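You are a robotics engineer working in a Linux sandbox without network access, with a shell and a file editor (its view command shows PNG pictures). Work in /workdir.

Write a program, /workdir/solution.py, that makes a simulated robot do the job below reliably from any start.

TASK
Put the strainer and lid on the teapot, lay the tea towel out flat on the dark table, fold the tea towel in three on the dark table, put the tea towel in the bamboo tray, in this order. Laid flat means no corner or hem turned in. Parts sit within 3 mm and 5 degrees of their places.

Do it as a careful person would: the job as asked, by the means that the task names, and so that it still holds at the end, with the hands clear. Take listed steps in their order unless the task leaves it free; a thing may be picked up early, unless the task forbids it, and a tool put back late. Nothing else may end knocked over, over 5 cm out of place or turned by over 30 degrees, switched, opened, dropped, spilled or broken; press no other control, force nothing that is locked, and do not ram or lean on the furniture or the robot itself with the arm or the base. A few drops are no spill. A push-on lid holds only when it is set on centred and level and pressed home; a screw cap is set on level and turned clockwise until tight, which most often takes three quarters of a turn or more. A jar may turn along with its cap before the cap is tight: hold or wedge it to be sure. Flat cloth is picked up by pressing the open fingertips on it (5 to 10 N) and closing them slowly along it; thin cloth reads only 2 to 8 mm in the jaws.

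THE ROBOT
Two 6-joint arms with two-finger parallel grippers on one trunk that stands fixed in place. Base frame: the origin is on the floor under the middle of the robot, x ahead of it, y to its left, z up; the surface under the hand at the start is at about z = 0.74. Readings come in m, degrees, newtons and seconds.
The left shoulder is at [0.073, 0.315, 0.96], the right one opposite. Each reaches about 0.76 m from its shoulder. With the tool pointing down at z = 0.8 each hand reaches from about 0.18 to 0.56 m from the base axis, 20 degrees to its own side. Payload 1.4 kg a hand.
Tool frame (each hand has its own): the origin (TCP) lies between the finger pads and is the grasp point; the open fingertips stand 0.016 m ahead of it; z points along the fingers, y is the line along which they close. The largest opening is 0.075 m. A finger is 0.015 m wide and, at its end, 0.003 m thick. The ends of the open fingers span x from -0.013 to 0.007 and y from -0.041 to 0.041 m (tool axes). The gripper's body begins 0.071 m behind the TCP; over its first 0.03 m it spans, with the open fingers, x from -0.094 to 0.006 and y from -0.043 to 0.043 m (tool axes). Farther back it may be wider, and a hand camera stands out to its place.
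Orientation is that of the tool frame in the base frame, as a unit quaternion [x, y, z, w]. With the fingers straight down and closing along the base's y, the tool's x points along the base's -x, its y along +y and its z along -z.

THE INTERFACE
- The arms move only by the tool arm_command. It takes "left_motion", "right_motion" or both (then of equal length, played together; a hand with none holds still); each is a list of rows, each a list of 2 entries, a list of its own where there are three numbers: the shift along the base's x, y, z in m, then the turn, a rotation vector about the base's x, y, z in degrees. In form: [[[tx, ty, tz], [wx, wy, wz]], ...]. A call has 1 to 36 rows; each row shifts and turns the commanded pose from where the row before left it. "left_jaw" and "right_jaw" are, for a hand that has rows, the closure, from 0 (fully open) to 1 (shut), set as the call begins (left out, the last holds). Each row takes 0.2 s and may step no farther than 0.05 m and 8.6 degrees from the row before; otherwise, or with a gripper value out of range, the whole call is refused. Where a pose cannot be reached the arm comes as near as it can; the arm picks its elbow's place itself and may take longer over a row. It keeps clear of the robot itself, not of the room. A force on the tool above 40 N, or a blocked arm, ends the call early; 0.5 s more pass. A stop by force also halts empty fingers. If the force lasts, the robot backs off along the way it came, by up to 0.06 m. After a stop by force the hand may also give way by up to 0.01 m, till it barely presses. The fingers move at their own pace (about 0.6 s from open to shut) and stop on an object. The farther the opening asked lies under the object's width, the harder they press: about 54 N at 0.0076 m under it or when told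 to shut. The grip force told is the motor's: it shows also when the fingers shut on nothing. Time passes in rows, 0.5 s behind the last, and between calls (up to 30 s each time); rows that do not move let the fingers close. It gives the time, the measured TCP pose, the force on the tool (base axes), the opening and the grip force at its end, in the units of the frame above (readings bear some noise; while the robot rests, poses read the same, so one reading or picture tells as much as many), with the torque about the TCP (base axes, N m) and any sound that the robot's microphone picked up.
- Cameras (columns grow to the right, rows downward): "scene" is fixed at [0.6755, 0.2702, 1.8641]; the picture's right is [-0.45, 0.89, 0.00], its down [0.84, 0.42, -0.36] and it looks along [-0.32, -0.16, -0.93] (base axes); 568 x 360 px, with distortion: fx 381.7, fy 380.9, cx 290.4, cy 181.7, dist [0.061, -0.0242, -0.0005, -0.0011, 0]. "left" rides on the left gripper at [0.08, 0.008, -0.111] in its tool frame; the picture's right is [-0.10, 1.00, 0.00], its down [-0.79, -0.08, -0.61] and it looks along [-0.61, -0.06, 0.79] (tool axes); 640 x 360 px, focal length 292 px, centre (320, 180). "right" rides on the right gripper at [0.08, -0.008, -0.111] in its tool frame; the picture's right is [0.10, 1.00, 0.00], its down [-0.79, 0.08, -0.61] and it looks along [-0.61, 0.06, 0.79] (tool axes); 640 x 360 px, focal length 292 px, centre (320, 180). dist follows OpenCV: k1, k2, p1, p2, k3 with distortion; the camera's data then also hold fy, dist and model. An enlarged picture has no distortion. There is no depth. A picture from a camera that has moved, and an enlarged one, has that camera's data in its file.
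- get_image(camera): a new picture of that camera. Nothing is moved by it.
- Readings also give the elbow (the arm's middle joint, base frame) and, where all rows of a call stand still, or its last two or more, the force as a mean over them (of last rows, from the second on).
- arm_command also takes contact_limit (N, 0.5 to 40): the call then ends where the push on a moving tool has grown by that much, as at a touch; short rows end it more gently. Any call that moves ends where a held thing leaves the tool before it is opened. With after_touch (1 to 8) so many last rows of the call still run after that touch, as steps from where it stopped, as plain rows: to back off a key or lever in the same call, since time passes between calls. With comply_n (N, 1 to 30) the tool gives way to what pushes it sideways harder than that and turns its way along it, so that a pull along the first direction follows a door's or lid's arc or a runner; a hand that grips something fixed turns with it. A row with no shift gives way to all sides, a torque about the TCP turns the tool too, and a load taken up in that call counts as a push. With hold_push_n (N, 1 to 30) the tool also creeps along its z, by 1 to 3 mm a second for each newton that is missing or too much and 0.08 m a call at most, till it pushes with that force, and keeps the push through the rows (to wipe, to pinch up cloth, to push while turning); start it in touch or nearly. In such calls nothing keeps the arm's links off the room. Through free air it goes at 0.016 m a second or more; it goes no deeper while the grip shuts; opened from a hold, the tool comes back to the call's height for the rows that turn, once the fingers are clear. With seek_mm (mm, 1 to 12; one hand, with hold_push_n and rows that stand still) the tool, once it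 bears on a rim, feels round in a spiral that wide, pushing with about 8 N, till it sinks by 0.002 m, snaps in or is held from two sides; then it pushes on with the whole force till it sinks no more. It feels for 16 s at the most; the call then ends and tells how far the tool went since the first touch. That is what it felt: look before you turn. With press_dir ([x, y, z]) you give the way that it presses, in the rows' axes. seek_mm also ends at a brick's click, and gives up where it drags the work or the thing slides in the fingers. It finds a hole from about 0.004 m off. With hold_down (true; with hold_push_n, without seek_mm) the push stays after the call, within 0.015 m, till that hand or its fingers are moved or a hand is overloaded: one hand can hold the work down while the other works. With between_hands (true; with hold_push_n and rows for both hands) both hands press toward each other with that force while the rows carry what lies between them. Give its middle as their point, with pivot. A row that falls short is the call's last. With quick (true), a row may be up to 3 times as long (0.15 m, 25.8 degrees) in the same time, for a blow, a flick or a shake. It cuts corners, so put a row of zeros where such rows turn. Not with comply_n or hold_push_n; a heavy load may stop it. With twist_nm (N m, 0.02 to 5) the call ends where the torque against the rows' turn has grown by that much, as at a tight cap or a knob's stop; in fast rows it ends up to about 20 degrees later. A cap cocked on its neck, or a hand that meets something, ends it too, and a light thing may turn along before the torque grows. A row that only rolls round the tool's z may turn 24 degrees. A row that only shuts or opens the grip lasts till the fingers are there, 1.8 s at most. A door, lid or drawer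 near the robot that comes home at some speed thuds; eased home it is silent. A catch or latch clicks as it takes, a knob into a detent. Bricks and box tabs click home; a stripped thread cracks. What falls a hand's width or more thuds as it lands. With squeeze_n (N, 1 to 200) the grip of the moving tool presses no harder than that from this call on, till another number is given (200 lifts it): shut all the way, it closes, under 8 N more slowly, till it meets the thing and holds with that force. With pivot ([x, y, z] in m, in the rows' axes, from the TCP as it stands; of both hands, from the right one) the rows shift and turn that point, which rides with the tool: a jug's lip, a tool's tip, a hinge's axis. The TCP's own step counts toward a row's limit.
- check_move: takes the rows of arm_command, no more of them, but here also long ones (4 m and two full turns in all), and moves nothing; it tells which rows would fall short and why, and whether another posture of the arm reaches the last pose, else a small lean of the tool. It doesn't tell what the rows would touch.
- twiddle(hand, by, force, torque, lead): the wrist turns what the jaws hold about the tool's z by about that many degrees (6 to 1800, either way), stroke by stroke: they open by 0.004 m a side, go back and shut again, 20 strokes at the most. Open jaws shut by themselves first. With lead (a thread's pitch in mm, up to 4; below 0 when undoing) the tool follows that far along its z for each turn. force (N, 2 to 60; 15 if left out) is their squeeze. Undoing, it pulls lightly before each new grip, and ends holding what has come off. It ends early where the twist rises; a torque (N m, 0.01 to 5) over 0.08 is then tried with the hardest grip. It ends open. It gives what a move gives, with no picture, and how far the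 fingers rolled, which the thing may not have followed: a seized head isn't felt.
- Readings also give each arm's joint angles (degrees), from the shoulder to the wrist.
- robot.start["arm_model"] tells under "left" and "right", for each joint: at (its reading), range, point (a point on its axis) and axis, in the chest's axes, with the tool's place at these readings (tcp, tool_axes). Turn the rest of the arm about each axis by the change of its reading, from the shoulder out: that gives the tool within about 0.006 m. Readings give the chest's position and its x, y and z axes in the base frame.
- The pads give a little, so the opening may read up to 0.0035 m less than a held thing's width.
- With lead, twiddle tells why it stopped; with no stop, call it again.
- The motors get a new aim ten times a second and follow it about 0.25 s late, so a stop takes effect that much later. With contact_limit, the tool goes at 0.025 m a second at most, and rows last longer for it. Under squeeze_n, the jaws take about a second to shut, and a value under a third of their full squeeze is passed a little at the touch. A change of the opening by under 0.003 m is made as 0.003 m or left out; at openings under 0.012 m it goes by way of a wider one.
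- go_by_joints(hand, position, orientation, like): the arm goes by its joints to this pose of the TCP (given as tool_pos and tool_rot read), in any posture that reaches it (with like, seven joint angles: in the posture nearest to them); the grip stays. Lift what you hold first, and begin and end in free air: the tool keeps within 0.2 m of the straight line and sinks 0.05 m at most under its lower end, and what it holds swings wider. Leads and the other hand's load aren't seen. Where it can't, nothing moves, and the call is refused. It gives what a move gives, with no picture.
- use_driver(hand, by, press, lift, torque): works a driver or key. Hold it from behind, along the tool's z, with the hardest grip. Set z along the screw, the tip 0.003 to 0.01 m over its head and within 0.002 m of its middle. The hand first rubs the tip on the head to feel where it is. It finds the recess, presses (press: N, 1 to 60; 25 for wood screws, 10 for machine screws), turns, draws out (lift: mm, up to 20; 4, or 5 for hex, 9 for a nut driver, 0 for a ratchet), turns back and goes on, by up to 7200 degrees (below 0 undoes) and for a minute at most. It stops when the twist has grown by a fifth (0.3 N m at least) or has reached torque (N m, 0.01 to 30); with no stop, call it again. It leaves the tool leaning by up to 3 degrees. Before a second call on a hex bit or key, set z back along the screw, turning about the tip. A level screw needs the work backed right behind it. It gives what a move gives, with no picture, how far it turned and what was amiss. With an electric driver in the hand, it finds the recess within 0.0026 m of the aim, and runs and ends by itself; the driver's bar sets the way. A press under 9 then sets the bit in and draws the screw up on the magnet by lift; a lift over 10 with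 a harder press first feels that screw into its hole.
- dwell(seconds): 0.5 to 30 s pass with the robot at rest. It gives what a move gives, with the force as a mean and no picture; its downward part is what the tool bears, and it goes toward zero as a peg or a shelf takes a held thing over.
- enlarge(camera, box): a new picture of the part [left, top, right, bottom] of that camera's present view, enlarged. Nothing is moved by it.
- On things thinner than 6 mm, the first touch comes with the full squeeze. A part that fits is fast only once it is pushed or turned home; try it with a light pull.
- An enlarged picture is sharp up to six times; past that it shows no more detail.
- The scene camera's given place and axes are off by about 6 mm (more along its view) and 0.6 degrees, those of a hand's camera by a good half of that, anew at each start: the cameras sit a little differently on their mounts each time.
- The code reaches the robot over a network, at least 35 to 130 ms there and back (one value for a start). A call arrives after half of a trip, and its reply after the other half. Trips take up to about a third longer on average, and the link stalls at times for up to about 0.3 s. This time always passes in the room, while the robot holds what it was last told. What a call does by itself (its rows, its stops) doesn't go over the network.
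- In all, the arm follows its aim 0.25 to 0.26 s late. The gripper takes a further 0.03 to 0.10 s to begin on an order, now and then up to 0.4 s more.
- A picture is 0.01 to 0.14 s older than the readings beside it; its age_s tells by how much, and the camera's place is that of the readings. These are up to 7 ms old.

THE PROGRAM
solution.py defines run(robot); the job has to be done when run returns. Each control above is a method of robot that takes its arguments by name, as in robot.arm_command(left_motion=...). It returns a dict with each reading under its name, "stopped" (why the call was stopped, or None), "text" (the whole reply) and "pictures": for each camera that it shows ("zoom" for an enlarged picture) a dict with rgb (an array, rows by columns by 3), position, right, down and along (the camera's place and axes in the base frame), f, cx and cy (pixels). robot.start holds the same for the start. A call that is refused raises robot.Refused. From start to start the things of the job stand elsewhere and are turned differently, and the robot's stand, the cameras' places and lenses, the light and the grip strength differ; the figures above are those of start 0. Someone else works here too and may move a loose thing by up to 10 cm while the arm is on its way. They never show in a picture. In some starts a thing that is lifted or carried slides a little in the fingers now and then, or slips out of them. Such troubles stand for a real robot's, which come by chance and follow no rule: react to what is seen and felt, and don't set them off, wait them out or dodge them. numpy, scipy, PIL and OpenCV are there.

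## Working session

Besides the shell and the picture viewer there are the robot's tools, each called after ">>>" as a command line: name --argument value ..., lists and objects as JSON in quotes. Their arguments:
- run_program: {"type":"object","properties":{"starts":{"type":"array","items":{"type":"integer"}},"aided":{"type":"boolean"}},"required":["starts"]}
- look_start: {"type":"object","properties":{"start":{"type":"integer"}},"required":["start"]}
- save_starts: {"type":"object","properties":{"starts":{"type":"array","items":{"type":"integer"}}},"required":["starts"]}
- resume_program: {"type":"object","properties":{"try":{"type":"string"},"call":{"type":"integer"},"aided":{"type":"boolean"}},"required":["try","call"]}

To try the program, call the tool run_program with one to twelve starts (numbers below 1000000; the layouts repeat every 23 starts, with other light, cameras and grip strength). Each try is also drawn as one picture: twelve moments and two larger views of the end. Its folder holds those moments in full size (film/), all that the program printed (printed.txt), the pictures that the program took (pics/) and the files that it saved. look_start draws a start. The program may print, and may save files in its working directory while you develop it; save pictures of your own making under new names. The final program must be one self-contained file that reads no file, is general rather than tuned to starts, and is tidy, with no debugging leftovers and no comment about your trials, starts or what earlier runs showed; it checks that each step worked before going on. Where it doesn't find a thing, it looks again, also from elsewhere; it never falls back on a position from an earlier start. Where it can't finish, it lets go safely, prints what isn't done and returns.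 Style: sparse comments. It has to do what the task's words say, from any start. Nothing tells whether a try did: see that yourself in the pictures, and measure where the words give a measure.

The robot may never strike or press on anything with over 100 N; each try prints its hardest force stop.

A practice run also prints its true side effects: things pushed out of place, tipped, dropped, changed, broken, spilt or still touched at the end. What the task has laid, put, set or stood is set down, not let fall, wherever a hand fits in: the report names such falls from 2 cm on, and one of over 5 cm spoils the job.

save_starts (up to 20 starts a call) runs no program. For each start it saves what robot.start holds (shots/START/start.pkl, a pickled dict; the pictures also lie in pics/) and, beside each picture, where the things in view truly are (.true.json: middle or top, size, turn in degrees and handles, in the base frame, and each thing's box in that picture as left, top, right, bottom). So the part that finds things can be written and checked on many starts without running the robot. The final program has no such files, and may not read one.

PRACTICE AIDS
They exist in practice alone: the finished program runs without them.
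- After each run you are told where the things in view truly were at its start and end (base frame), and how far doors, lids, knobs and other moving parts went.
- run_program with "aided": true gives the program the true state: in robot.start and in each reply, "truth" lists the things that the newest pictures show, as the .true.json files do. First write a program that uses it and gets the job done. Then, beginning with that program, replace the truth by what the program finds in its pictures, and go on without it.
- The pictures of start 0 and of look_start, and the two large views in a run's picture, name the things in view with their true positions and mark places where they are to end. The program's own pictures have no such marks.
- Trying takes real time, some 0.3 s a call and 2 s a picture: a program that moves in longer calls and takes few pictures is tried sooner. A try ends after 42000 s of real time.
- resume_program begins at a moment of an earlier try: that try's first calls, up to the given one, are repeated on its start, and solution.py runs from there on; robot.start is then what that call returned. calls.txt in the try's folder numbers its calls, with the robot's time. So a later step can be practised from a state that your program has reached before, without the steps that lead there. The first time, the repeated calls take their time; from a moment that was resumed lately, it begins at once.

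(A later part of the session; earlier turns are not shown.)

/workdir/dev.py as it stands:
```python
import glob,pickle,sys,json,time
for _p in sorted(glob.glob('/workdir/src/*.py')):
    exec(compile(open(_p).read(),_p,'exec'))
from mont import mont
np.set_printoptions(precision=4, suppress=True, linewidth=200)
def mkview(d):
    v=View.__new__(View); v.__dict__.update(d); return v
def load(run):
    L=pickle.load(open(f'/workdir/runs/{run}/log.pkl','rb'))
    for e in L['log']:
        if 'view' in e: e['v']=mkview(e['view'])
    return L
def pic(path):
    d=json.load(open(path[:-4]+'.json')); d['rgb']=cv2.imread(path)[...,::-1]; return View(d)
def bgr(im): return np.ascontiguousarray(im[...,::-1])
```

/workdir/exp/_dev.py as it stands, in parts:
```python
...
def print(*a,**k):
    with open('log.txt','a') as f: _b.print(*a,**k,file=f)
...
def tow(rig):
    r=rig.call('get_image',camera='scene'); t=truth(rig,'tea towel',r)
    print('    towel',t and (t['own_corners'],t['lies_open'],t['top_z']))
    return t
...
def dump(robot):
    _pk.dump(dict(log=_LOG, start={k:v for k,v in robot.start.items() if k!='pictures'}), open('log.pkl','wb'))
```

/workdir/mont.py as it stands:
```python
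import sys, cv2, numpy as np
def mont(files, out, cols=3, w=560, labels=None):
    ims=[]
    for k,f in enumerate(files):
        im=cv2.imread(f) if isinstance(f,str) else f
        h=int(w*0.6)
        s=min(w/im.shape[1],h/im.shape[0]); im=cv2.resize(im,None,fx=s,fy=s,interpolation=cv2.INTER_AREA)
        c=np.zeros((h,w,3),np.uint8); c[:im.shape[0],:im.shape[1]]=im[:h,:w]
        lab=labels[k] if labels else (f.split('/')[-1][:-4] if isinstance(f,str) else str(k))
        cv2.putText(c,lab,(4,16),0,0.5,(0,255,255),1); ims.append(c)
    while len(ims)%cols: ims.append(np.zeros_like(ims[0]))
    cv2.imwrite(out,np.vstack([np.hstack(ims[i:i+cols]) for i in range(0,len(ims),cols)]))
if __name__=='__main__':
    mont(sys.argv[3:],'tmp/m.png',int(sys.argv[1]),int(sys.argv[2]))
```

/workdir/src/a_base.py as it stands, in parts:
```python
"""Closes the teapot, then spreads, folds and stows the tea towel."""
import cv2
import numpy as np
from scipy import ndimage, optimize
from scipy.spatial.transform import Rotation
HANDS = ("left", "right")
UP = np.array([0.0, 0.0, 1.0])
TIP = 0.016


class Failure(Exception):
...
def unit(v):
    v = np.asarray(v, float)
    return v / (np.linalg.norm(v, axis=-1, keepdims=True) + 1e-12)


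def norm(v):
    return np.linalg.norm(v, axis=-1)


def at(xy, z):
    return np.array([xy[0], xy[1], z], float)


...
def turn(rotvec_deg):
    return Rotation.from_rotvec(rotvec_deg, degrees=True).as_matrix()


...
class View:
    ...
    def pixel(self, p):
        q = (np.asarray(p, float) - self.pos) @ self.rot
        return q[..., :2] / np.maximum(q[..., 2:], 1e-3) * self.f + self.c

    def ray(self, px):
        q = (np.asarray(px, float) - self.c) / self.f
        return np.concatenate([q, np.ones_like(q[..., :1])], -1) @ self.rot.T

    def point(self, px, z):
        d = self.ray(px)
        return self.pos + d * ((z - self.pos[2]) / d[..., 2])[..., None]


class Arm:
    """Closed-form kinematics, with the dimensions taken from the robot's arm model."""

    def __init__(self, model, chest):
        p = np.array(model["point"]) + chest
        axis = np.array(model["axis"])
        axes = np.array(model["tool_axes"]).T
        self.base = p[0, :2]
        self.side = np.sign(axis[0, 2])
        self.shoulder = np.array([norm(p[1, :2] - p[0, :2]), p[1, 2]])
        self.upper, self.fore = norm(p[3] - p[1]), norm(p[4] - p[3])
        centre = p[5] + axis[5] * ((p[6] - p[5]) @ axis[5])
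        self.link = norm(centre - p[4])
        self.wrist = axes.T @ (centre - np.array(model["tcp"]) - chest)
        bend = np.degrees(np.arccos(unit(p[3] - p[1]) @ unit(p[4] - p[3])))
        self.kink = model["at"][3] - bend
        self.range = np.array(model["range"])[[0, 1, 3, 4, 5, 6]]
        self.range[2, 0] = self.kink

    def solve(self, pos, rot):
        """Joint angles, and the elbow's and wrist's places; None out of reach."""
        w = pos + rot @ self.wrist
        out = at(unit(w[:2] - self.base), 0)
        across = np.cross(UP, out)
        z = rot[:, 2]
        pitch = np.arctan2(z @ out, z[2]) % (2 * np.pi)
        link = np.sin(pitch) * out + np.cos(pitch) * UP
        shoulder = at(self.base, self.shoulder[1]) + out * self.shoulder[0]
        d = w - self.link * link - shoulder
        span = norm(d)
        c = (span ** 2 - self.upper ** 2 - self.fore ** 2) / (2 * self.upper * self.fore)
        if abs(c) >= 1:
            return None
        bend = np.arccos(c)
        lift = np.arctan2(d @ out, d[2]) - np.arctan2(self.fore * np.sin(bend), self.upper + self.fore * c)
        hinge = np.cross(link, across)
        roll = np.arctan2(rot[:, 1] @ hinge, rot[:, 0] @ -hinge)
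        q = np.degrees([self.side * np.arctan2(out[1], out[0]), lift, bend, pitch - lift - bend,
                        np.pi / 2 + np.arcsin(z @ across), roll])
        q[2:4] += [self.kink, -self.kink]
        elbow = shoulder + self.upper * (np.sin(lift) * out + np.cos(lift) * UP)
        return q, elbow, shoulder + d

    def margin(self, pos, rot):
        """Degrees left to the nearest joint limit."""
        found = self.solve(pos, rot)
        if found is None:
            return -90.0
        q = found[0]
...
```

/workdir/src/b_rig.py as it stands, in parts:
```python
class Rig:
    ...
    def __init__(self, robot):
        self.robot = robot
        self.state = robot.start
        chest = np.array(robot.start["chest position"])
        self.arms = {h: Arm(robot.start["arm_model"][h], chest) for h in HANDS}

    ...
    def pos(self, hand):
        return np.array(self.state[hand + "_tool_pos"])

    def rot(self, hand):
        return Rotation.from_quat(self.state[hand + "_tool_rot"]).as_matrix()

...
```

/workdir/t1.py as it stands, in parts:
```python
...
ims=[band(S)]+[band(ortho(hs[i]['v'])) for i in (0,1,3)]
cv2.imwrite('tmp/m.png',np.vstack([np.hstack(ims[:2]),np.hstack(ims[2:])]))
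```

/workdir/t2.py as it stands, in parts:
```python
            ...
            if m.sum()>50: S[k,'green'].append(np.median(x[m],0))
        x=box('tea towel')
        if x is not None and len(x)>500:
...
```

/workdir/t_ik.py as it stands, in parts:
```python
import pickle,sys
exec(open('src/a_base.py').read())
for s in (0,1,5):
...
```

```bash
cd /workdir
cat > t3.py <<'EOF'
from dev import *
import copy
Z=0.74
def grid(lo,hi,res,z=Z):
    xs=np.arange(lo[0],hi[0],res); ys=np.arange(lo[1],hi[1],res)
    return np.stack(list(np.meshgrid(xs,ys,indexing='ij'))+[np.full((len(xs),len(ys)),z)],-1)
def warp(v,img,G):
    px=v.pixel(G).astype(np.float32)
    return cv2.remap(img,px[...,0],px[...,1],cv2.INTER_LINEAR)
def wood(rgb):
    l=np.log(cv2.GaussianBlur(rgb,(0,0),1.5).astype(np.float32)+1)
    a,b=l[...,0]-l[...,1],l[...,2]-l[...,1]
    m=((a-b)>0.17)&((a-b)<0.55)&(a>0.06)&(b>-0.3)&(l[...,1]>3.5)
    return cv2.erode(cv2.morphologyEx(m.astype(np.uint8),cv2.MORPH_OPEN,np.ones((7,7))),np.ones((7,7))).astype(np.float32)
def feat(v):
    im=v.rgb.astype(np.float32)
    return np.log(im[...,0]+3)
def band(f,m,res):
    s1,s2=0.0015/res,0.007/res
    g=lambda x,s: cv2.GaussianBlur(x,(0,0),s)
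    b=g(f*m,s1)/(g(m,s1)+1e-4)-g(f*m,s2)/(g(m,s2)+1e-4)
    b=b/np.sqrt(g(b*b*m,0.015/res)/(g(m,0.015/res)+1e-4)+1e-5)
    return b*m
def moved(v,d,piv):
    w=copy.copy(v); R=turn(d[:3]); w.rot=R@v.rot; w.pos=piv+R@(v.pos-piv)+d[3:]/1000; return w
def register(v,tcp,ref,refm,lo,res):
    m=wood(v.rgb); f=feat(v)
    c=v.point(np.array([320,80.]),Z)
    G=grid(c[:2]-0.22,c[:2]+0.22,res); 
    mm=(warp(v,m,G)>0.99).astype(np.float32)*(norm(G-v.pos)<2.0*(v.pos[2]-Z))
    b=band(warp(v,f,G),mm.astype(np.float32),res)
    ii=np.argwhere(mm[::3,::3]>0)*3
    if len(ii)<500: return None
    px=v.pixel(G[ii[:,0],ii[:,1]]); val=b[ii[:,0],ii[:,1]]
    def samp(P,img):
        u=((P[...,:2]-lo)/res).astype(np.float32)
        return ndimage.map_coordinates(img,[u[...,0],u[...,1]],order=1)
    best=[]
    sub=np.random.default_rng(0).choice(len(px),min(1500,len(px)),replace=False)
    sh=np.stack(np.meshgrid(np.arange(-30,31,2),np.arange(-30,31,10),indexing='ij'),-1).reshape(-1,2)
    pad=np.pad(ref,400)
    for yaw in np.arange(-9,9.1,1.5):
      for rx in (-4,-2,0,2,4):
        for ry in (-4,-2,0,2,4):
            w=moved(v,np.array([rx,ry,yaw,0,0,0.]),tcp)
            u=np.clip(np.round((w.point(px[sub],Z)[:,:2]-lo)/res).astype(int)+400,35,np.array(pad.shape)-36)
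            sc=pad.ravel()[(u[:,0]*pad.shape[1]+u[:,1])[None]+(sh[:,0]*pad.shape[1]+sh[:,1])[:,None]]@val[sub]
            k=sc.argmax(); best.append((sc[k]/len(sub),np.array([rx,ry,yaw,*sh[k],0.])))
    best.sort(key=lambda t:-t[0])
    out=[]
    for s,d in best[:6]:
        def r(d):
            P=moved(v,d,tcp).point(px,Z)
            return (samp(P,ref)-val*0.7)
        o=optimize.least_squares(r,d,diff_step=None,x_scale=[.3,.3,.3,1,1,1],jac=lambda d:np.stack([(r(d+e)-r(d-e))/(2*e.sum()) for e in np.diag([.05,.05,.05,.3,.3,.3])],1),max_nfev=25)
        x=samp(moved(v,o.x,tcp).point(px,Z),ref)
        out.append((np.corrcoef(x,val)[0,1],o.x,len(px)))
    return max(out,key=lambda t:t[0])
if __name__=='__main__':
  for run in sys.argv[1:]:
    L=load(run); lo=np.array([0.15,-0.8]); res=0.001
    G=grid(lo,[0.9,0.75],res)
    F=np.zeros(G.shape[:2],np.float32); M=F.copy()
    for e in L['log']:
        if e['tag']=='tile':
            m=(warp(e['v'],wood(e['v'].rgb),G)>0.99).astype(np.float32)
            F+=band(warp(e['v'],feat(e['v']),G),m,res); M+=m
    for h in HANDS:
        for e in L['log']:
            if e['tag']==h:
                t=time.time(); r=register(e['v'],np.array(e['state'][h+'_tool_pos']),F,M,lo,res)
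                print(run,h,r and (round(r[0],2),np.round(r[1],1),r[2]),round(time.time()-t,1))
EOF
python3 t3.py 006_start0 006_start1
```

```text
006_start0 left (np.float64(0.63), array([-2.2, -1.3,  2.8, 17.1, -3.1, -4.9]), 10719) 3.8
006_start0 left (np.float64(0.59), array([-0.9, -0.6,  3.6, 17.5,  2.2, -1.7]), 10550) 3.5
006_start0 left (np.float64(0.51), array([-1.6, -1.2,  2.8, 16.2,  8.5, -3.3]), 9776) 2.1
006_start0 left (np.float64(0.6), array([ -2. ,  -0.5,   2.4,  16.6, -12.1,  -5.6]), 9804) 1.8
006_start0 left (np.float64(0.67), array([-1.4,  0.2,  3.2, 13.9, -6.8, -5.6]), 8711) 1.6
006_start0 left (np.float64(0.66), array([-1.8, -0.9,  2.5, 16.2, -2.5, -2.1]), 12201) 3.5
006_start0 left (np.float64(0.58), array([-0.9, -0.6,  3.2, 18.6,  3.2, -1.1]), 9443) 1.9
006_start0 left (np.float64(0.62), array([-1.6, -0.6,  3.4, 18. , -0.2, -2.1]), 10629) 3.8
006_start0 left (np.float64(0.59), array([-1.5, -0.7,  3. , 18.4,  7.5, -1. ]), 10634) 3.7
006_start0 right (np.float64(0.76), array([  0.4,   2.1,   1.4,  17. , -12.2,   3.3]), 3657) 0.9
006_start0 right (np.float64(0.78), array([ 0.3,  1.7,  1.6, 15.8, -3. ,  0.8]), 5604) 1.2
006_start0 right (np.float64(0.86), array([ 0.1,  1.9,  1.8, 14. , -4.9, -4.4]), 9125) 1.7
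006_start0 right (np.float64(0.72), array([ -1.4,   2.1,   1.4,  14.8, -16.1,   2.7]), 5499) 1.2
006_start0 right (np.float64(0.78), array([ -1. ,   1.8,   1.7,  17.8, -13.4,  -0.4]), 6374) 1.4
006_start0 right (np.float64(0.84), array([-1.1,  0.1,  0.9, 12.4,  3.9, -9.9]), 2682) 0.7
006_start0 right (np.float64(0.79), array([ -0.5,   1.6,   1.3,  15.5, -11.5,   5.4]), 3853) 0.9
006_start0 right (np.float64(0.78), array([-0.7,  2.2,  1.3, 16.2, -6. ,  1.8]), 2759) 0.8
006_start0 right (np.float64(0.79), array([ 0.2,  1.9,  1.5, 16. , -8.9,  2.5]), 5605) 1.2
006_start1 left (np.float64(0.71), array([ 1.5,  0.4, -1.9,  6.9,  3.3, -4.4]), 11362) 3.4
006_start1 left (np.float64(0.71), array([ 2.1,  1.2, -1.5,  7.8, -1.5, -2.5]), 9978) 1.9
006_start1 left (np.float64(0.72), array([ 2.3,  1.8, -0.9,  6.2, -2.7, -0.5]), 8503) 1.7
006_start1 left (np.float64(0.65), array([ 2.4, -0.2, -1.8,  9.1, -1.7, -4.4]), 10694) 3.8
006_start1 left (np.float64(0.63), array([ 2.7, -0. , -1.7,  8.3,  1.6, -4.2]), 7896) 1.5
006_start1 left (np.float64(0.69), array([ 1.7,  1.2, -2.4,  7.1,  1.7, -3.7]), 11298) 3.6
006_start1 left (np.float64(0.67), array([ 2.4,  0.7, -1.8,  8.7,  5. , -2.5]), 9887) 1.8
006_start1 left (np.float64(0.74), array([ 2. ,  0.3, -1.7, 10.2,  0.3, -2.2]), 10317) 3.5
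006_start1 left (np.float64(0.72), array([ 2. ,  1.3, -1.9,  8.2, -2.7, -1.9]), 9950) 1.8
006_start1 right (np.float64(0.65), array([  2. ,  -5.8,   3. ,   2.4,  -6.3, -13.1]), 4664) 1.0
006_start1 right (np.float64(0.6), array([-0.3, -4.2,  1.5,  1.3, -8.6, -2.4]), 5058) 1.0
006_start1 right (np.float64(0.47), array([-2. , -4.7,  0.7,  3.4, -0.6, -3.6]), 7504) 1.3
006_start1 right (np.float64(0.64), array([ 0.9, -3.2,  1.6,  3.8,  4.9,  0.3]), 8501) 1.5
006_start1 right (np.float64(0.66), array([ 2.1, -3.2,  1.9,  6.1,  4.7, -4.6]), 7525) 1.6
006_start1 right (np.float64(0.67), array([-0.5, -3.9,  1.9,  4.2,  4.2, -2.3]), 4583) 0.9
006_start1 right (np.float64(0.63), array([-0.6, -4. ,  1.7,  5.2, 13.2,  0. ]), 6711) 1.5
006_start1 right (np.float64(0.6), array([ 1.3, -3.2,  1.4,  2.1,  1.6, -1. ]), 5582) 1.3
006_start1 right (np.float64(0.62), array([-0.4, -4.3,  1.8,  2. , -6. , -2.6]), 5074) 1.1
```

```bash
cd /workdir; python3 - <<'EOF'
s=open('t3.py').read()
s=s.replace("out.append((np.corrcoef(x,val)[0,1],o.x,len(px)))","out.append((np.corrcoef(x,val)[0,1],o.x,len(px),o.jac.T@o.jac/np.mean(o.fun**2)))")
s=s.replace("print(run,h,r and (round(r[0],2),np.round(r[1],1),r[2]),round(time.time()-t,1))","OUT.append((run,h,e['state'],r,L['start']))")
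s=s.replace("if __name__=='__main__':","if __name__=='__main__':\n  OUT=[]")
s+="  pickle.dump(OUT,open('tmp/reg.pkl','wb'))\n"
open('t3.py','w').write(s)
EOF
python3 t3.py 006_start0 006_start1 006_start2 006_start3 006_start5 006_start6
cat > t4.py <<'EOF'
from dev import *
O=pickle.load(open('tmp/reg.pkl','rb'))
def jac(arm,pos,rot):
    q,el,wr=arm.solve(pos,rot)
    w=pos+rot@arm.wrist; out=at(unit(w[:2]-arm.base),0); ac=np.cross(UP,out)
    sh=at(arm.base,arm.shoulder[1])+out*arm.shoulder[0]
    link=unit(w-wr)
    ax=[UP,ac,ac,ac,np.cross(link,ac),rot[:,2]]; pt=[at(arm.base,0),sh,el,wr,w,w]
    return np.array([np.r_[a,np.cross(a,pos-p)*1000*np.pi/180] for a,p in zip(ax,pt)]).T
def rigid(pos,c=np.array([.45,0,.74]),R=np.eye(3)):
    return np.array([np.r_[a,np.cross(a,pos-c)*1000*np.pi/180] for a in R.T]+[np.r_[0,0,0,a] for a in R.T]).T
for run in sorted({o[0] for o in O}):
    rows=[o for o in O if o[0]==run and o[3] and o[3][0]>0.45]
    A=[];Y=[];W=[]
    for _,h,st,r,s0 in rows:
        arm=Arm(s0['arm_model'][h],np.array(s0['chest position']))
        pos=np.array(st[h+'_tool_pos']); rot=Rotation.from_quat(st[h+'_tool_rot']).as_matrix()
        if arm.solve(pos,rot) is None: continue
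        a=np.zeros((6,30)); k=HANDS.index(h)
        a[:,6*k:6*k+6]=jac(arm,pos,rot); a[:,12:18]=rigid(pos); a[:,18+6*k:24+6*k]=rigid(pos,pos+rot@[.08,0,-.111],rot)
        C=np.linalg.inv(r[3]/30)+np.diag([.15,.15,.15,.7,.7,.7])**2
        A.append(a);Y.append(r[1]);W.append(np.linalg.inv(C))
    P=np.diag(1/np.r_[[2]*12,[.5,.5,.5,12,12,6],[.25,.25,.25,2,2,2]*2]**2.)
    H=P+sum(a.T@w@a for a,w in zip(A,W)); x=np.linalg.solve(H,sum(a.T@w@y for a,w,y in zip(A,W,Y)))
    res=np.array([y-a@x for a,y in zip(A,Y)])
    print(run,len(A),'L',x[:6].round(1),'R',x[6:12].round(1),'S',x[12:18].round(1))
    print('    rms',np.sqrt((res**2).mean(0)).round(1),'chi',np.array([r@w@r for r,w in zip(res,W)]).round(0),'sd',np.median([np.sqrt(np.diag(np.linalg.inv(w))) for w in W],0).round(1))
EOF
python3 t4.py
```

```text
006_start0 18 L [ 0.1  2.1 -1.6 -1.5 -1.6 -0.5] R [-1.7  0.9  0.5  0.9  0.  -0.7] S [ 0.2 -0.2  2.5 14.6  6.7  4. ]
    rms [0.4 0.5 0.3 1.7 3.6 3.4] chi [ 41.  28.  20. 120.  29.  50.  40.  34.  56.  11.  25.   6.  49.  12.  41.  21.   6.   9.] sd [0.2 0.2 0.2 0.9 1.  0.9]
006_start1 18 L [ 0.7  0.9  0.3 -0.2  1.8  0.4] R [ 1.2  0.4 -2.4 -1.5 -0.1 -2.5] S [-0.1 -0.2 -2.1 -0.2 -9.4  0.4]
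    rms [0.6 0.6 0.4 1.5 3.8 3.4] chi [ 22.   8.  33.  25.  17.  15.  26.  10.  13. 106.  74.  53.  24.  10.   4. 164.  22.  29.] sd [0.2 0.2 0.2 0.9 1.  0.9]
006_start2 18 L [ 0.2  1.1 -1.2  2.2  0.8  1.1] R [-0.6  1.   1.2  0.3  0.1 -2.5] S [-0.2 -0.5  0.4  2.8  4.   7.9]
    rms [0.5 0.4 0.3 1.3 1.9 1.6] chi [ 4.  8. 51.  4.  6. 12. 11.  4.  7.  5. 13. 49.  8.  4. 20. 13. 20. 25.] sd [0.2 0.2 0.2 1.  1.1 1. ]
006_start3 14 L [-1.   0.3  1.6 -2.  -1.9  2.1] R [-0.5 -2.6  4.5 -0.9 -2.2  4.6] S [ 0.2 -0.1  2.9 14.7 13.4 -2.9]
    rms [1.5 1.1 0.9 4.6 7.2 3. ] chi [  4.  25.  39.  83.  44.  20.  91.  21.  12. 126. 120. 202.  20. 104.] sd [0.2 0.2 0.2 0.9 1.1 0.9]
006_start5 18 L [ 2.5  0.6  0.6  1.9  1.6 -0.9] R [ 3.1  1.6 -2.6 -2.6  0.2 -2.7] S [ -0.   -0.7  -3.   18.8 -41.9   3.1]
    rms [1.  0.8 0.6 1.8 3.9 2.8] chi [  7.  12.  38.  18.  14.  14.  10.  15.   9.  12.  16. 113.  54.  33. 231. 106.  21.  21.] sd [0.2 0.2 0.2 0.9 1.  0.9]
006_start6 18 L [-0.3  1.7  1.7 -1.1  0.7 -4.4] R [-1.2  2.1 -1.5  1.1  0.5 -0.8] S [-0.3 -0.7 -0.3  8.1  3.6 10.6]
    rms [1.2 1.1 1.1 2.  4.5 4.3] chi [  4.   8. 113.  10.  12.   3.  73.  13.  13. 112.  97.  78. 169.  36. 498.  57.  27. 127.] sd [0.3 0.3 0.2 1.1 1.2 0.9]
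```

```bash
cd /workdir
cat > t5.py <<'EOF'
from dev import *
from t3 import grid,warp
ims=[]
for s in (0,1,2,3,5,6):
    L=load(f'006_start{s}')
    v=[e['v'] for e in L['log'] if e['tag']=='tea towel'][0]
    t=[t for t in L['start']['truth'] if t['name']=='tea towel'][0]
    c=np.array(t['centre'])
    G=grid(c[:2]-[.13,.17],c[:2]+[.13,.17],0.0006,0.75); o=warp(v,v.rgb,G)
    l=np.log(o.astype(float)+1)
    m=((l[...,2]-l[...,0])>0.2)|((o[...,1]>135)&(abs(l[...,2]-l[...,0])<.2))
    m=ndimage.binary_fill_holes(ndimage.binary_closing(m,iterations=3))
    print(s,m.sum()*.0006**2,t['lies_open'],m.sum()*.0006**2/t['lies_open'])
    o=bgr(o)
    for k,p in enumerate(t['own_corners']):
        q=v.point(v.pixel(np.array(p)),0.75); u=((q-G[0,0])/.0006).astype(int)
        cv2.putText(o,str(k),(u[1],u[0]),0,.6,(0,0,255),2)
    ims.append(o)
cv2.imwrite('tmp/m.png',np.vstack([np.hstack([i[:430,:560] for i in ims[:3]]),np.hstack([i[:430,:560] for i in ims[3:]])]))
EOF
python3 t5.py
```

```text
0 0.020846879999999998 0.18 0.11581599999999999
1 0.019657439999999998 0.17 0.11563199999999998
2 0.025491599999999996 0.21 0.12138857142857142
3 0.020750039999999997 0.18 0.11527799999999999
5 0.022575239999999996 0.19 0.11881705263157892
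6 0.021138119999999996 0.18 0.11743399999999998
```

View /workdir/tmp/m.png

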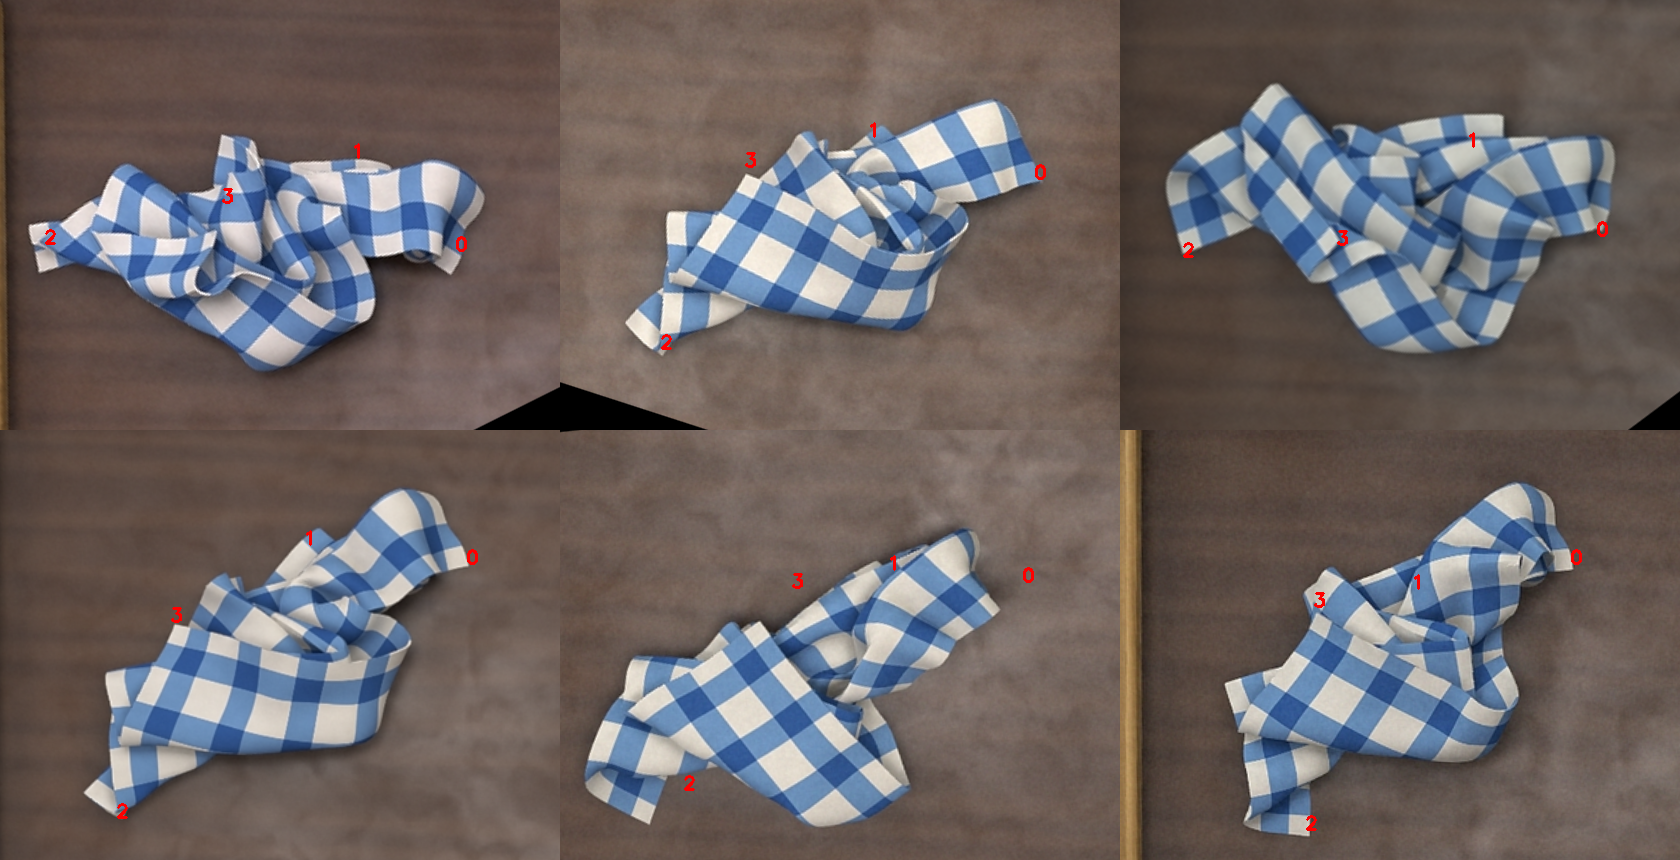

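```bash
cd /workdir
cat > t6.py <<'EOF'
from dev import *
rows=[]
for h in HANDS:
    ims=[]
    for s in (0,1,2,3,5,6):
        L=load(f'006_start{s}')
        e=[e for e in L['log'] if e['tag']==h][3]; v=e['v']
        R=Rotation.from_quat(e['state'][h+'_tool_rot']).as_matrix(); p=np.array(e['state'][h+'_tool_pos'])
        if s==0: print(R.T@(v.pos-p), R.T@v.rot)
        im=cv2.resize(bgr(v.rgb),None,fx=3,fy=3,interpolation=cv2.INTER_CUBIC)
        im=np.clip(im*1.8,0,255).astype(np.uint8)
        for x in (-.013,.007):
            for y in (-.0375,.0375):
                u=(v.pixel(p+R@[x,y,.016])+.5)*3-.5; cv2.circle(im,(int(u[0]),int(u[1])),2,(0,0,255),-1)
        ims.append(np.hstack([im[360:560,650:790],im[360:560,1150:1290]]))
    rows.append(np.hstack(ims))
cv2.imwrite('tmp/m.png',np.vstack(rows))
EOF
python3 t6.py
```

```text
[ 0.0801  0.0076 -0.1115] [[-0.098  -0.7877 -0.6082]
 [ 0.9952 -0.0764 -0.0613]
 [ 0.0018 -0.6113  0.7914]]
[ 0.0794 -0.007  -0.1116] [[ 0.098  -0.7867 -0.6096]
 [ 0.9952  0.0769  0.0608]
 [-0.0009 -0.6126  0.7904]]
```

View /workdir/tmp/m.png

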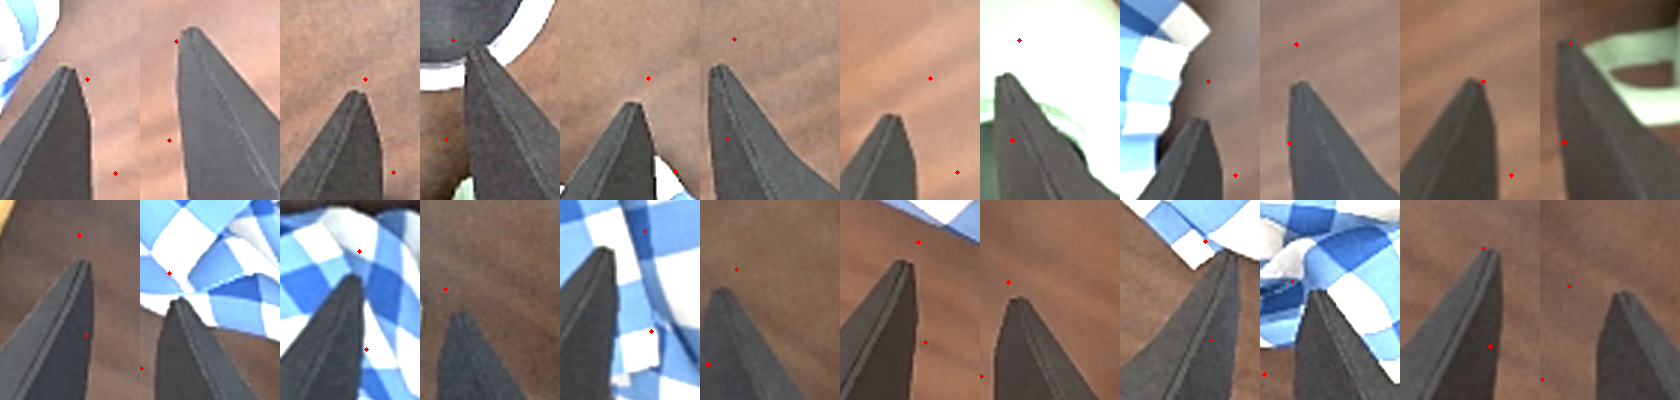

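```bash
cd /workdir; python3 - <<'EOF'
s=open('src/a_base.py').read()
i=s.index("    def solve(self, pos, rot):")
s=s[:i]+'''    def solve(self, pos, rot):
        """Joint angles, the joints' axes and places, and how far the elbow is from straight."""
        w = pos + rot @ self.wrist
        out = at(unit(w[:2] - self.base), 0)
        across = np.array([-out[1], out[0], 0.0])
        z = rot[:, 2]
        pitch = np.arctan2(z @ out, z[2]) % (2 * np.pi)
        link = np.sin(pitch) * out + np.cos(pitch) * UP
        hinge = np.sin(pitch) * UP - np.cos(pitch) * out
        shoulder = at(self.base, self.shoulder[1]) + out * self.shoulder[0]
        d = w - self.link * link - shoulder
        c = np.clip((d @ d - self.upper ** 2 - self.fore ** 2) / (2 * self.upper * self.fore), -1, 1)
        bend = np.arccos(c)
        lift = np.arctan2(d @ out, d[2]) - np.arctan2(self.fore * np.sin(bend), self.upper + self.fore * c)
        roll = np.arctan2(rot[:, 1] @ hinge, rot[:, 0] @ -hinge)
        q = np.degrees([self.side * np.arctan2(out[1], out[0]), lift, bend, pitch - lift - bend,
                        np.pi / 2 + np.arcsin(np.clip(z @ across, -1, 1)), roll])
        q[2:4] += [self.kink, -self.kink]
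        elbow = shoulder + self.upper * (np.sin(lift) * out + np.cos(lift) * UP)
        axes = np.array([UP, across, across, across, hinge, z])
        places = np.array([at(self.base, 0), shoulder, elbow, shoulder + d, w, w])
        return q, axes, places, self.upper + self.fore - norm(d)

    def margin(self, pos, rot):
        """Room to the nearest joint limit in degrees; at full stretch 2 mm count as one."""
        q, _, _, slack = self.solve(pos, rot)
        room = np.minimum(q - self.range[:, 0], self.range[:, 1] - q)
        return float(min(room.min(), slack * 500))
'''
s=s.replace("        self.range[2, 0] = self.kink\n","        self.range[2, 0] = -180\n")
s=s.replace("TIP = 0.016\n","TIP = 0.016\nTABLE = 0.74\n")
s=s.replace('''    def point(self, px, z):
        d = self.ray(px)
        return self.pos + d * ((z - self.pos[2]) / d[..., 2])[..., None]
''','''    def point(self, px, z):
        d = self.ray(px)
        return self.pos + d * ((z - self.pos[2]) / np.minimum(d[..., 2], -1e-3))[..., None]

    def sample(self, image, points):
        px = self.pixel(points).astype(np.float32)
        return cv2.remap(image, px[..., 0], px[..., 1], cv2.INTER_LINEAR)

    def moved(self, error, pivot):
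        """The same picture from a camera turned (degrees) about pivot and shifted (mm)."""
        view = copy.copy(self)
        r = turn(error[:3])
        view.rot, view.pos = r @ self.rot, pivot + r @ (self.pos - pivot) + error[3:] / 1000
        return view


class Grid:
    """A level raster on the table; rows run along x, columns along y."""

    def __init__(self, low, high, cell):
        self.low, self.cell = np.array(low, float), cell
        self.shape = tuple(np.round((np.array(high) - self.low) / cell).astype(int))

    def points(self, z=TABLE):
        xy = self.place(np.indices(self.shape).transpose(1, 2, 0))
        return np.dstack([xy, np.full(self.shape, z)])

    def place(self, index):
        return self.low + np.asarray(index) * self.cell

    def index(self, p):
        return (np.asarray(p)[..., :2] - self.low) / self.cell

    def read(self, image, p):
        u = self.index(p)
        return ndimage.map_coordinates(image, [u[..., 0].ravel(), u[..., 1].ravel()], order=1).reshape(u.shape[:-1])
''')
s=s.replace("import cv2\n","import copy\n\nimport cv2\n")
open('src/a_base.py','w').write(s)
EOF
cat > src/b_see.py <<'EOF'


def blur(image, sigma):
    return cv2.GaussianBlur(np.asarray(image, np.float32), (0, 0), sigma)


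def disc(radius):
    return cv2.getStructuringElement(cv2.MORPH_ELLIPSE, (2 * radius + 1,) * 2)


def morph(mask, operation, radius):
    return cv2.morphologyEx(mask.astype(np.uint8), operation, disc(radius)) > 0


def blobs(mask, least=1):
    """The connected parts of a mask, largest first."""
    _, labels, stats, _ = cv2.connectedComponentsWithStats(mask.astype(np.uint8))
    order = 1 + np.argsort(-stats[1:, cv2.CC_STAT_AREA])
    return [labels == k for k in order[:12] if stats[k, cv2.CC_STAT_AREA] >= least]


class Colours:
    """Masks of a picture by log colour ratios, which shading leaves alone."""

    def __init__(self, rgb, sigma=1.0):
        r, self.light, b = np.log(blur(rgb, sigma) + 1).transpose(2, 0, 1)
        self.warm, self.leafy = r - b, self.light - (r + b) / 2
        lit = self.light > 3.2
        self.blue = lit & (self.warm < -0.27) & (self.leafy > -0.07) & (self.light > 3.7)
        self.green = lit & (self.leafy > 0.075) & (abs(self.warm) < 0.2)
        self.bamboo = lit & (self.warm > 0.5) & (self.leafy > 0.06)
        self.wood = lit & (self.warm > 0.13) & (self.leafy < 0.03)


def grain(view, grid, cloth=False):
    """The table's grain (or also flat cloth's checks) from above, at even contrast, and its mask."""
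    colours = Colours(view.rgb, 1.5)
    points = grid.points()
    steep = norm(points - view.pos) < 2.1 * (view.pos[2] - TABLE)
    wood = morph(morph(colours.wood, cv2.MORPH_OPEN, 3), cv2.MORPH_ERODE, 3)
    if cloth:
        towel = towel_mask(view.rgb)
        wood = morph(morph(colours.wood | towel, cv2.MORPH_CLOSE, 3), cv2.MORPH_ERODE, 3)
    mask = ((view.sample(wood.astype(np.float32), points) > 0.99) & steep).astype(np.float32)
    level = view.sample(np.log(view.rgb[..., 0].astype(np.float32) + 3), points)

    def mean(image, size):
        return blur(image * mask, size / grid.cell) / (blur(mask, size / grid.cell) + 1e-4)

    band = mean(level, 0.0015) - mean(level, 0.007)
    return band / np.sqrt(mean(band ** 2, 0.012) + 1e-5) * mask, mask


def towel_mask(rgb):
    """Blue checks and the white ones that adjoin them."""
    c = Colours(rgb, 0.8)
    blue = morph(c.blue, cv2.MORPH_OPEN, 1)
    if blue.sum() < 30:
        return blue
    near = morph(blue, cv2.MORPH_DILATE, 4) & ~blue
    white = near & (c.light > np.percentile(c.light[near], 80))
    warm, light = np.median(c.warm[white]), np.median(c.light[white])
    pale = (c.warm < warm + 0.13) & (c.light > light - 0.55) & ~c.green
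    shaded = (c.warm < warm + 0.04) & (c.light > light - 1.0) & ~c.green
    mask = morph(blue | pale | shaded, cv2.MORPH_OPEN, 1)
    count, labels = cv2.connectedComponents(mask.astype(np.uint8))
    share = np.bincount(labels[blue & mask], minlength=count) / np.bincount(labels.ravel(), minlength=count)
    return (share > 0.15)[labels] & mask


class Ground:
    """The table as the scene camera shows it, for placing the hand cameras."""

    def __init__(self):
        self.grid = Grid([0.0, -1.0], [1.1, 1.0], 0.002)
        self.grain = np.zeros(self.grid.shape, np.float32)

    def add(self, view, cloth=False):
        band, _ = grain(view, self.grid, cloth)
        frame = np.pad(np.ones(np.array(view.rgb.shape[:2]) - 12, np.float32), 6)
        inside = view.sample(frame, self.grid.points()) > 0.99
        self.grain[inside] = band[inside]

    def locate(self, view, pivot, mean, spread, cloth=False):
        """The error of a hand camera's pose, given a prior for it; None if the match is poor."""
        guess = view.moved(mean, pivot)
        corner = np.round(self.grid.index(guess.point([320, 90], TABLE))).astype(int) - 100
        reach = int(np.clip(np.sqrt(spread[3:5, 3:5].trace()), 5, 30) * 1.2)
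        corner = np.clip(corner, reach, np.array(self.grid.shape) - 200 - reach)
        grid = Grid(self.grid.place(corner), self.grid.place(corner + 200), self.grid.cell)
        band, mask = grain(guess, grid, cloth)
        if mask.sum() < 1500:
            return None
        around = self.grain[corner[0] - reach:corner[0] + 200 + reach, corner[1] - reach:corner[1] + 200 + reach]
        quad = np.array([[40, 40], [40, 160], [160, 160], [160, 40]], np.float32)
        quad_px = guess.pixel(np.c_[grid.place(quad), np.full(4, TABLE)])
        count = int(np.clip(np.sqrt(np.linalg.det(spread[:3, :3])) * 20, 25, 600))
        weight = np.linalg.inv(np.linalg.cholesky(spread))
        starts = []
        for error in np.random.default_rng(0).multivariate_normal(mean, spread, count):
            error[3:5] = mean[3:5]
            target = grid.index(view.moved(error, pivot).point(quad_px, TABLE)).astype(np.float32)
            warped = cv2.warpPerspective(band, cv2.getPerspectiveTransform(quad[:, ::-1].copy(), target[:, ::-1].copy()), (200, 200))
            _, best, _, (j, i) = cv2.minMaxLoc(cv2.matchTemplate(around, warped, cv2.TM_CCORR))
            error[3:5] += (np.array([i, j]) - reach) * grid.cell * 1000
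            starts.append((best / np.sqrt((warped ** 2).sum() + 1), error))
        cells = np.argwhere(mask > 0)
        cells = cells[::max(1, len(cells) // 5000)]
        px, seen = guess.pixel(np.c_[grid.place(cells), np.full(len(cells), TABLE)]), band[tuple(cells.T)]
        scale = np.sqrt(mask.sum() / len(cells) / 25)

        def expected(error):
            return self.grid.read(self.grain, view.moved(error, pivot).point(px, TABLE))

        def residual(error):
            return np.r_[(expected(error) - 0.7 * seen) * scale / 0.7, weight @ (error - mean)]

        def slope(error):
            steps = np.diag([0.05] * 3 + [0.3] * 3)
            return np.stack([(residual(error + e) - residual(error - e)) / (2 * e.sum()) for e in steps], 1)

        fits = [optimize.least_squares(residual, error, slope, x_scale=[0.3] * 3 + [1] * 3, max_nfev=20)
                for _, error in sorted(starts, key=lambda s: -s[0])[:6]]
        fit = max(fits, key=lambda f: np.corrcoef(expected(f.x), seen)[0, 1] - 0.002 * (f.fun[-6:] ** 2).sum())
        match = np.corrcoef(expected(fit.x), seen)[0, 1]
        if not match > 0.45:
            return None
        return fit.x, np.linalg.inv(fit.jac[:-6].T @ fit.jac[:-6] + 1e-3 * np.eye(6)), match


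def fingertips(views):
    """Pixels of the two open fingertips, from several pictures of one hand camera."""
    votes = []
    for view in views:
        c = Colours(view.rgb, 0.7)
        inner = np.zeros(c.light.shape, bool)
        inner[205:235, 212:228] = inner[205:235, 412:428] = True
        warm, light = np.median(c.warm[inner]), np.median(c.light[inner])
        votes.append((abs(c.warm - warm) < 0.14) & (c.light < light + 0.55))
    mask = morph(np.mean(votes, 0) > 0.6, cv2.MORPH_OPEN, 1)
    tips = []
    for left in (200, 360):
        parts = [b for b in blobs(mask[100:200, left:left + 80], 200) if b[-1].any()]
        if not parts:
            return None
        rows, columns = np.nonzero(parts[0])
        tips.append([left + columns[rows < rows.min() + 3].mean(), 100 + rows.min() - 0.5])
    return np.array(tips)


class Drift:
    """Learns how far a hand truly is from its reading: joint offsets plus a local rest."""

    LOCAL = np.diag([0.4, 0.4, 0.3, 1.5, 2.0, 2.0]) ** 2
    NOISE = np.diag([0.25, 0.25, 0.2, 1.0, 1.2, 1.0]) ** 2

    def __init__(self, arm):
        self.arm = arm
        self.poses, self.errors, self.spreads = [], [], []
        self.inverse = None

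    def describe(self, pos, rot):
        q, axes, places, _ = self.arm.solve(pos, rot)
        axes = np.r_[1.8 * axes, np.diag([0.5, 0.5, 1.0])]
        places = np.r_[places, [[0.45, 0, TABLE]] * 3]
        twists = np.c_[axes, np.cross(np.radians(axes), pos - places) * 1000]
        return q, np.r_[twists, np.c_[np.zeros((3, 3)), np.diag([13, 13, 6])]].T

    def kernel(self, a, b):
        return a[1] @ b[1].T + self.LOCAL * np.exp(-0.5 * (((a[0] - b[0]) / 25) ** 2).sum())

    def predict(self, pos, rot):
        here = self.describe(pos, rot)
        spread = self.kernel(here, here) + self.NOISE
        if not self.poses:
            return np.zeros(6), spread
        k = np.hstack([self.kernel(here, other) for other in self.poses])
        return k @ self.inverse @ np.concatenate(self.errors), spread - k @ self.inverse @ k.T

    def add(self, pos, rot, error, spread):
        self.poses.append(self.describe(pos, rot))
        self.errors.append(error)
        self.spreads.append(spread + self.NOISE)
        k = np.block([[self.kernel(a, b) for b in self.poses] for a in self.poses])
        self.inverse = np.linalg.inv(k + linalg.block_diag(*self.spreads))
EOF
sed -i 's/from scipy import ndimage, optimize/from scipy import linalg, ndimage, optimize/' src/a_base.py
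git mv 2>/dev/null; mv src/b_rig.py src/c_rig.py
cat > t7.py <<'EOF'
from dev import *
TT={h:[] for h in HANDS}
for s in (0,1,2,3,5,6):
    L=load(f'006_start{s}'); s0=L['start']
    g=Ground()
    for e in L['log']:
        if e['tag']=='tile': g.add(e['v'])
    for h in HANDS:
        E=[e for e in L['log'] if e['tag']==h]
        tips=fingertips([e['v'] for e in E[:3]]); TT[h].append(tips)
        d=Drift(Arm(s0['arm_model'][h],np.array(s0['chest position'])))
        out=[]; t=time.time()
        for e in E:
            pos=np.array(e['state'][h+'_tool_pos']); rot=Rotation.from_quat(e['state'][h+'_tool_rot']).as_matrix()
            m,S=d.predict(pos,rot)
            r=g.locate(e['v'],pos,m,S)
            if r is None: out.append('None'); continue
            d.add(pos,rot,r[0],r[1]); out.append(f"{r[2]:.2f}:"+','.join(f'{x:.0f}' for x in (r[0]-m)[3:]))
        print(s,h,' '.join(out),r and r[0].round(1),round(time.time()-t,1),tips.ravel().round(1))
EOF
python3 t7.py
```

```text
0 left 0.65:17,-2,-3 0.57:-0,-3,-0 0.52:-0,-9,1 0.59:6,-2,-3 0.62:-1,-0,-1 0.65:-2,1,1 0.57:3,-7,-0 0.62:1,-1,-1 0.58:1,1,0 [-2.1 -1.1  2.6 17.7 -4.3 -4.1] 7.0 [237.1 142.5 400.2 129.5]
0 right 0.82:17,-12,2 0.78:1,6,2 0.86:-2,-2,-2 0.70:3,-1,-0 0.76:2,-3,-1 0.84:-0,6,-1 0.76:-0,-7,2 0.76:0,2,0 0.78:1,1,-0 [ 0.3  1.8  1.6 16.4 -4.7  1.1] 7.3 [242.3 141.5 396.2 153.5]
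1 left 0.68:6,7,-6 0.69:1,-4,0 0.73:1,0,-1 0.63:4,-2,0 0.60:-1,0,-0 0.72:1,-2,2 0.62:1,-6,1 0.70:2,1,-0 0.68:0,-1,0 [ 1.2  0.3 -2.1  7.4 -0.1 -5.9] 6.3 [241.  150.5 402.7 135.5]
1 right 0.72:5,6,1 0.61:-4,-4,-3 0.46:-3,-5,-3 0.64:-4,-2,1 0.68:1,-4,-2 0.69:1,5,-3 0.66:0,1,0 0.65:-0,-1,-0 0.63:0,-1,0 [-1.1 -3.8  1.3  3.   1.4 -0.7] 6.3 [239.3 146.5 397.  157.5]
2 left 0.78:-10,11,9 0.70:-0,-1,0 0.67:-2,7,-2 0.58:-2,-3,-0 0.66:5,3,-0 0.70:-2,-9,0 0.61:-0,-2,-2 0.72:0,-2,-0 0.71:1,-1,0 [ 0.6  2.1 -0.4 -9.1 11.3  8.9] 6.6 [240.  154.5 390.  141.5]
2 right 0.76:-8,4,2 0.71:1,-2,-0 0.80:1,0,-1 0.63:2,-1,0 0.69:-1,-6,-1 0.66:3,2,-3 0.67:1,-2,2 0.75:-0,2,-2 0.69:-1,-1,-0 [-0.   2.   2.5 -6.5  4.5  2.3] 6.7 [230.  136.5 390.7 150.5]
3 left 0.84:-1,2,-8 0.82:0,-1,0 0.74:1,6,-3 0.66:-2,2,0 0.59:2,-2,-0 0.82:-3,-3,1 0.72:1,9,1 0.81:2,2,0 0.82:0,-1,0 [-1.2 -0.4  0.  -0.3  2.7 -7.9] 6.1 [232.5 157.5 392.  144.5]
3 right 0.55:4,-0,-6 None 0.60:-2,-3,-1 0.47:-6,-5,4 0.46:-1,-10,1 0.53:2,7,-3 None 0.46:1,6,-0 None None 8.2 [236.  142.5 396.2 152.5]
5 left 0.71:15,-19,-1 0.72:1,-2,1 0.78:-0,-2,-1 0.60:5,7,1 0.49:5,7,-0 0.74:1,-6,1 0.52:2,-1,0 0.71:0,-0,0 0.74:1,1,-0 [  1.6   2.3   0.4  15.2 -20.1  -1.9] 7.1 [242.  159.5 397.3 147.5]
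5 right 0.69:16,-24,8 0.66:-4,-4,-2 0.75:-4,4,-1 0.58:4,3,-1 0.49:5,5,-0 0.64:-5,3,0 0.59:-1,-7,-1 0.70:-0,-1,-0 0.66:1,-1,-0 [ -1.7  -4.4   2.3  15.5 -26.    8.2] 7.5 [250.8 139.5 402.5 150.5]
6 left 0.74:1,4,3 0.66:-1,-3,-0 0.67:-2,-3,-2 0.50:3,1,2 0.49:-1,1,0 0.70:0,-1,2 0.61:2,10,0 0.69:-1,-1,0 0.65:0,-2,-0 [ 0.8  0.7  3.9 -0.5  3.1  2.3] 7.2 [240.3 147.5 392.7 133.5]
6 right 0.56:10,-1,-9 0.61:0,4,2 0.57:1,-8,-1 0.54:-4,-6,2 0.50:-2,-1,0 0.51:-4,2,-0 0.47:1,-5,0 0.53:2,1,-1 0.59:1,1,-0 [-1.1  0.2 -1.1  9.8  0.1 -8.4] 6.3 [245.3 138.5 411.5 150.5]
```

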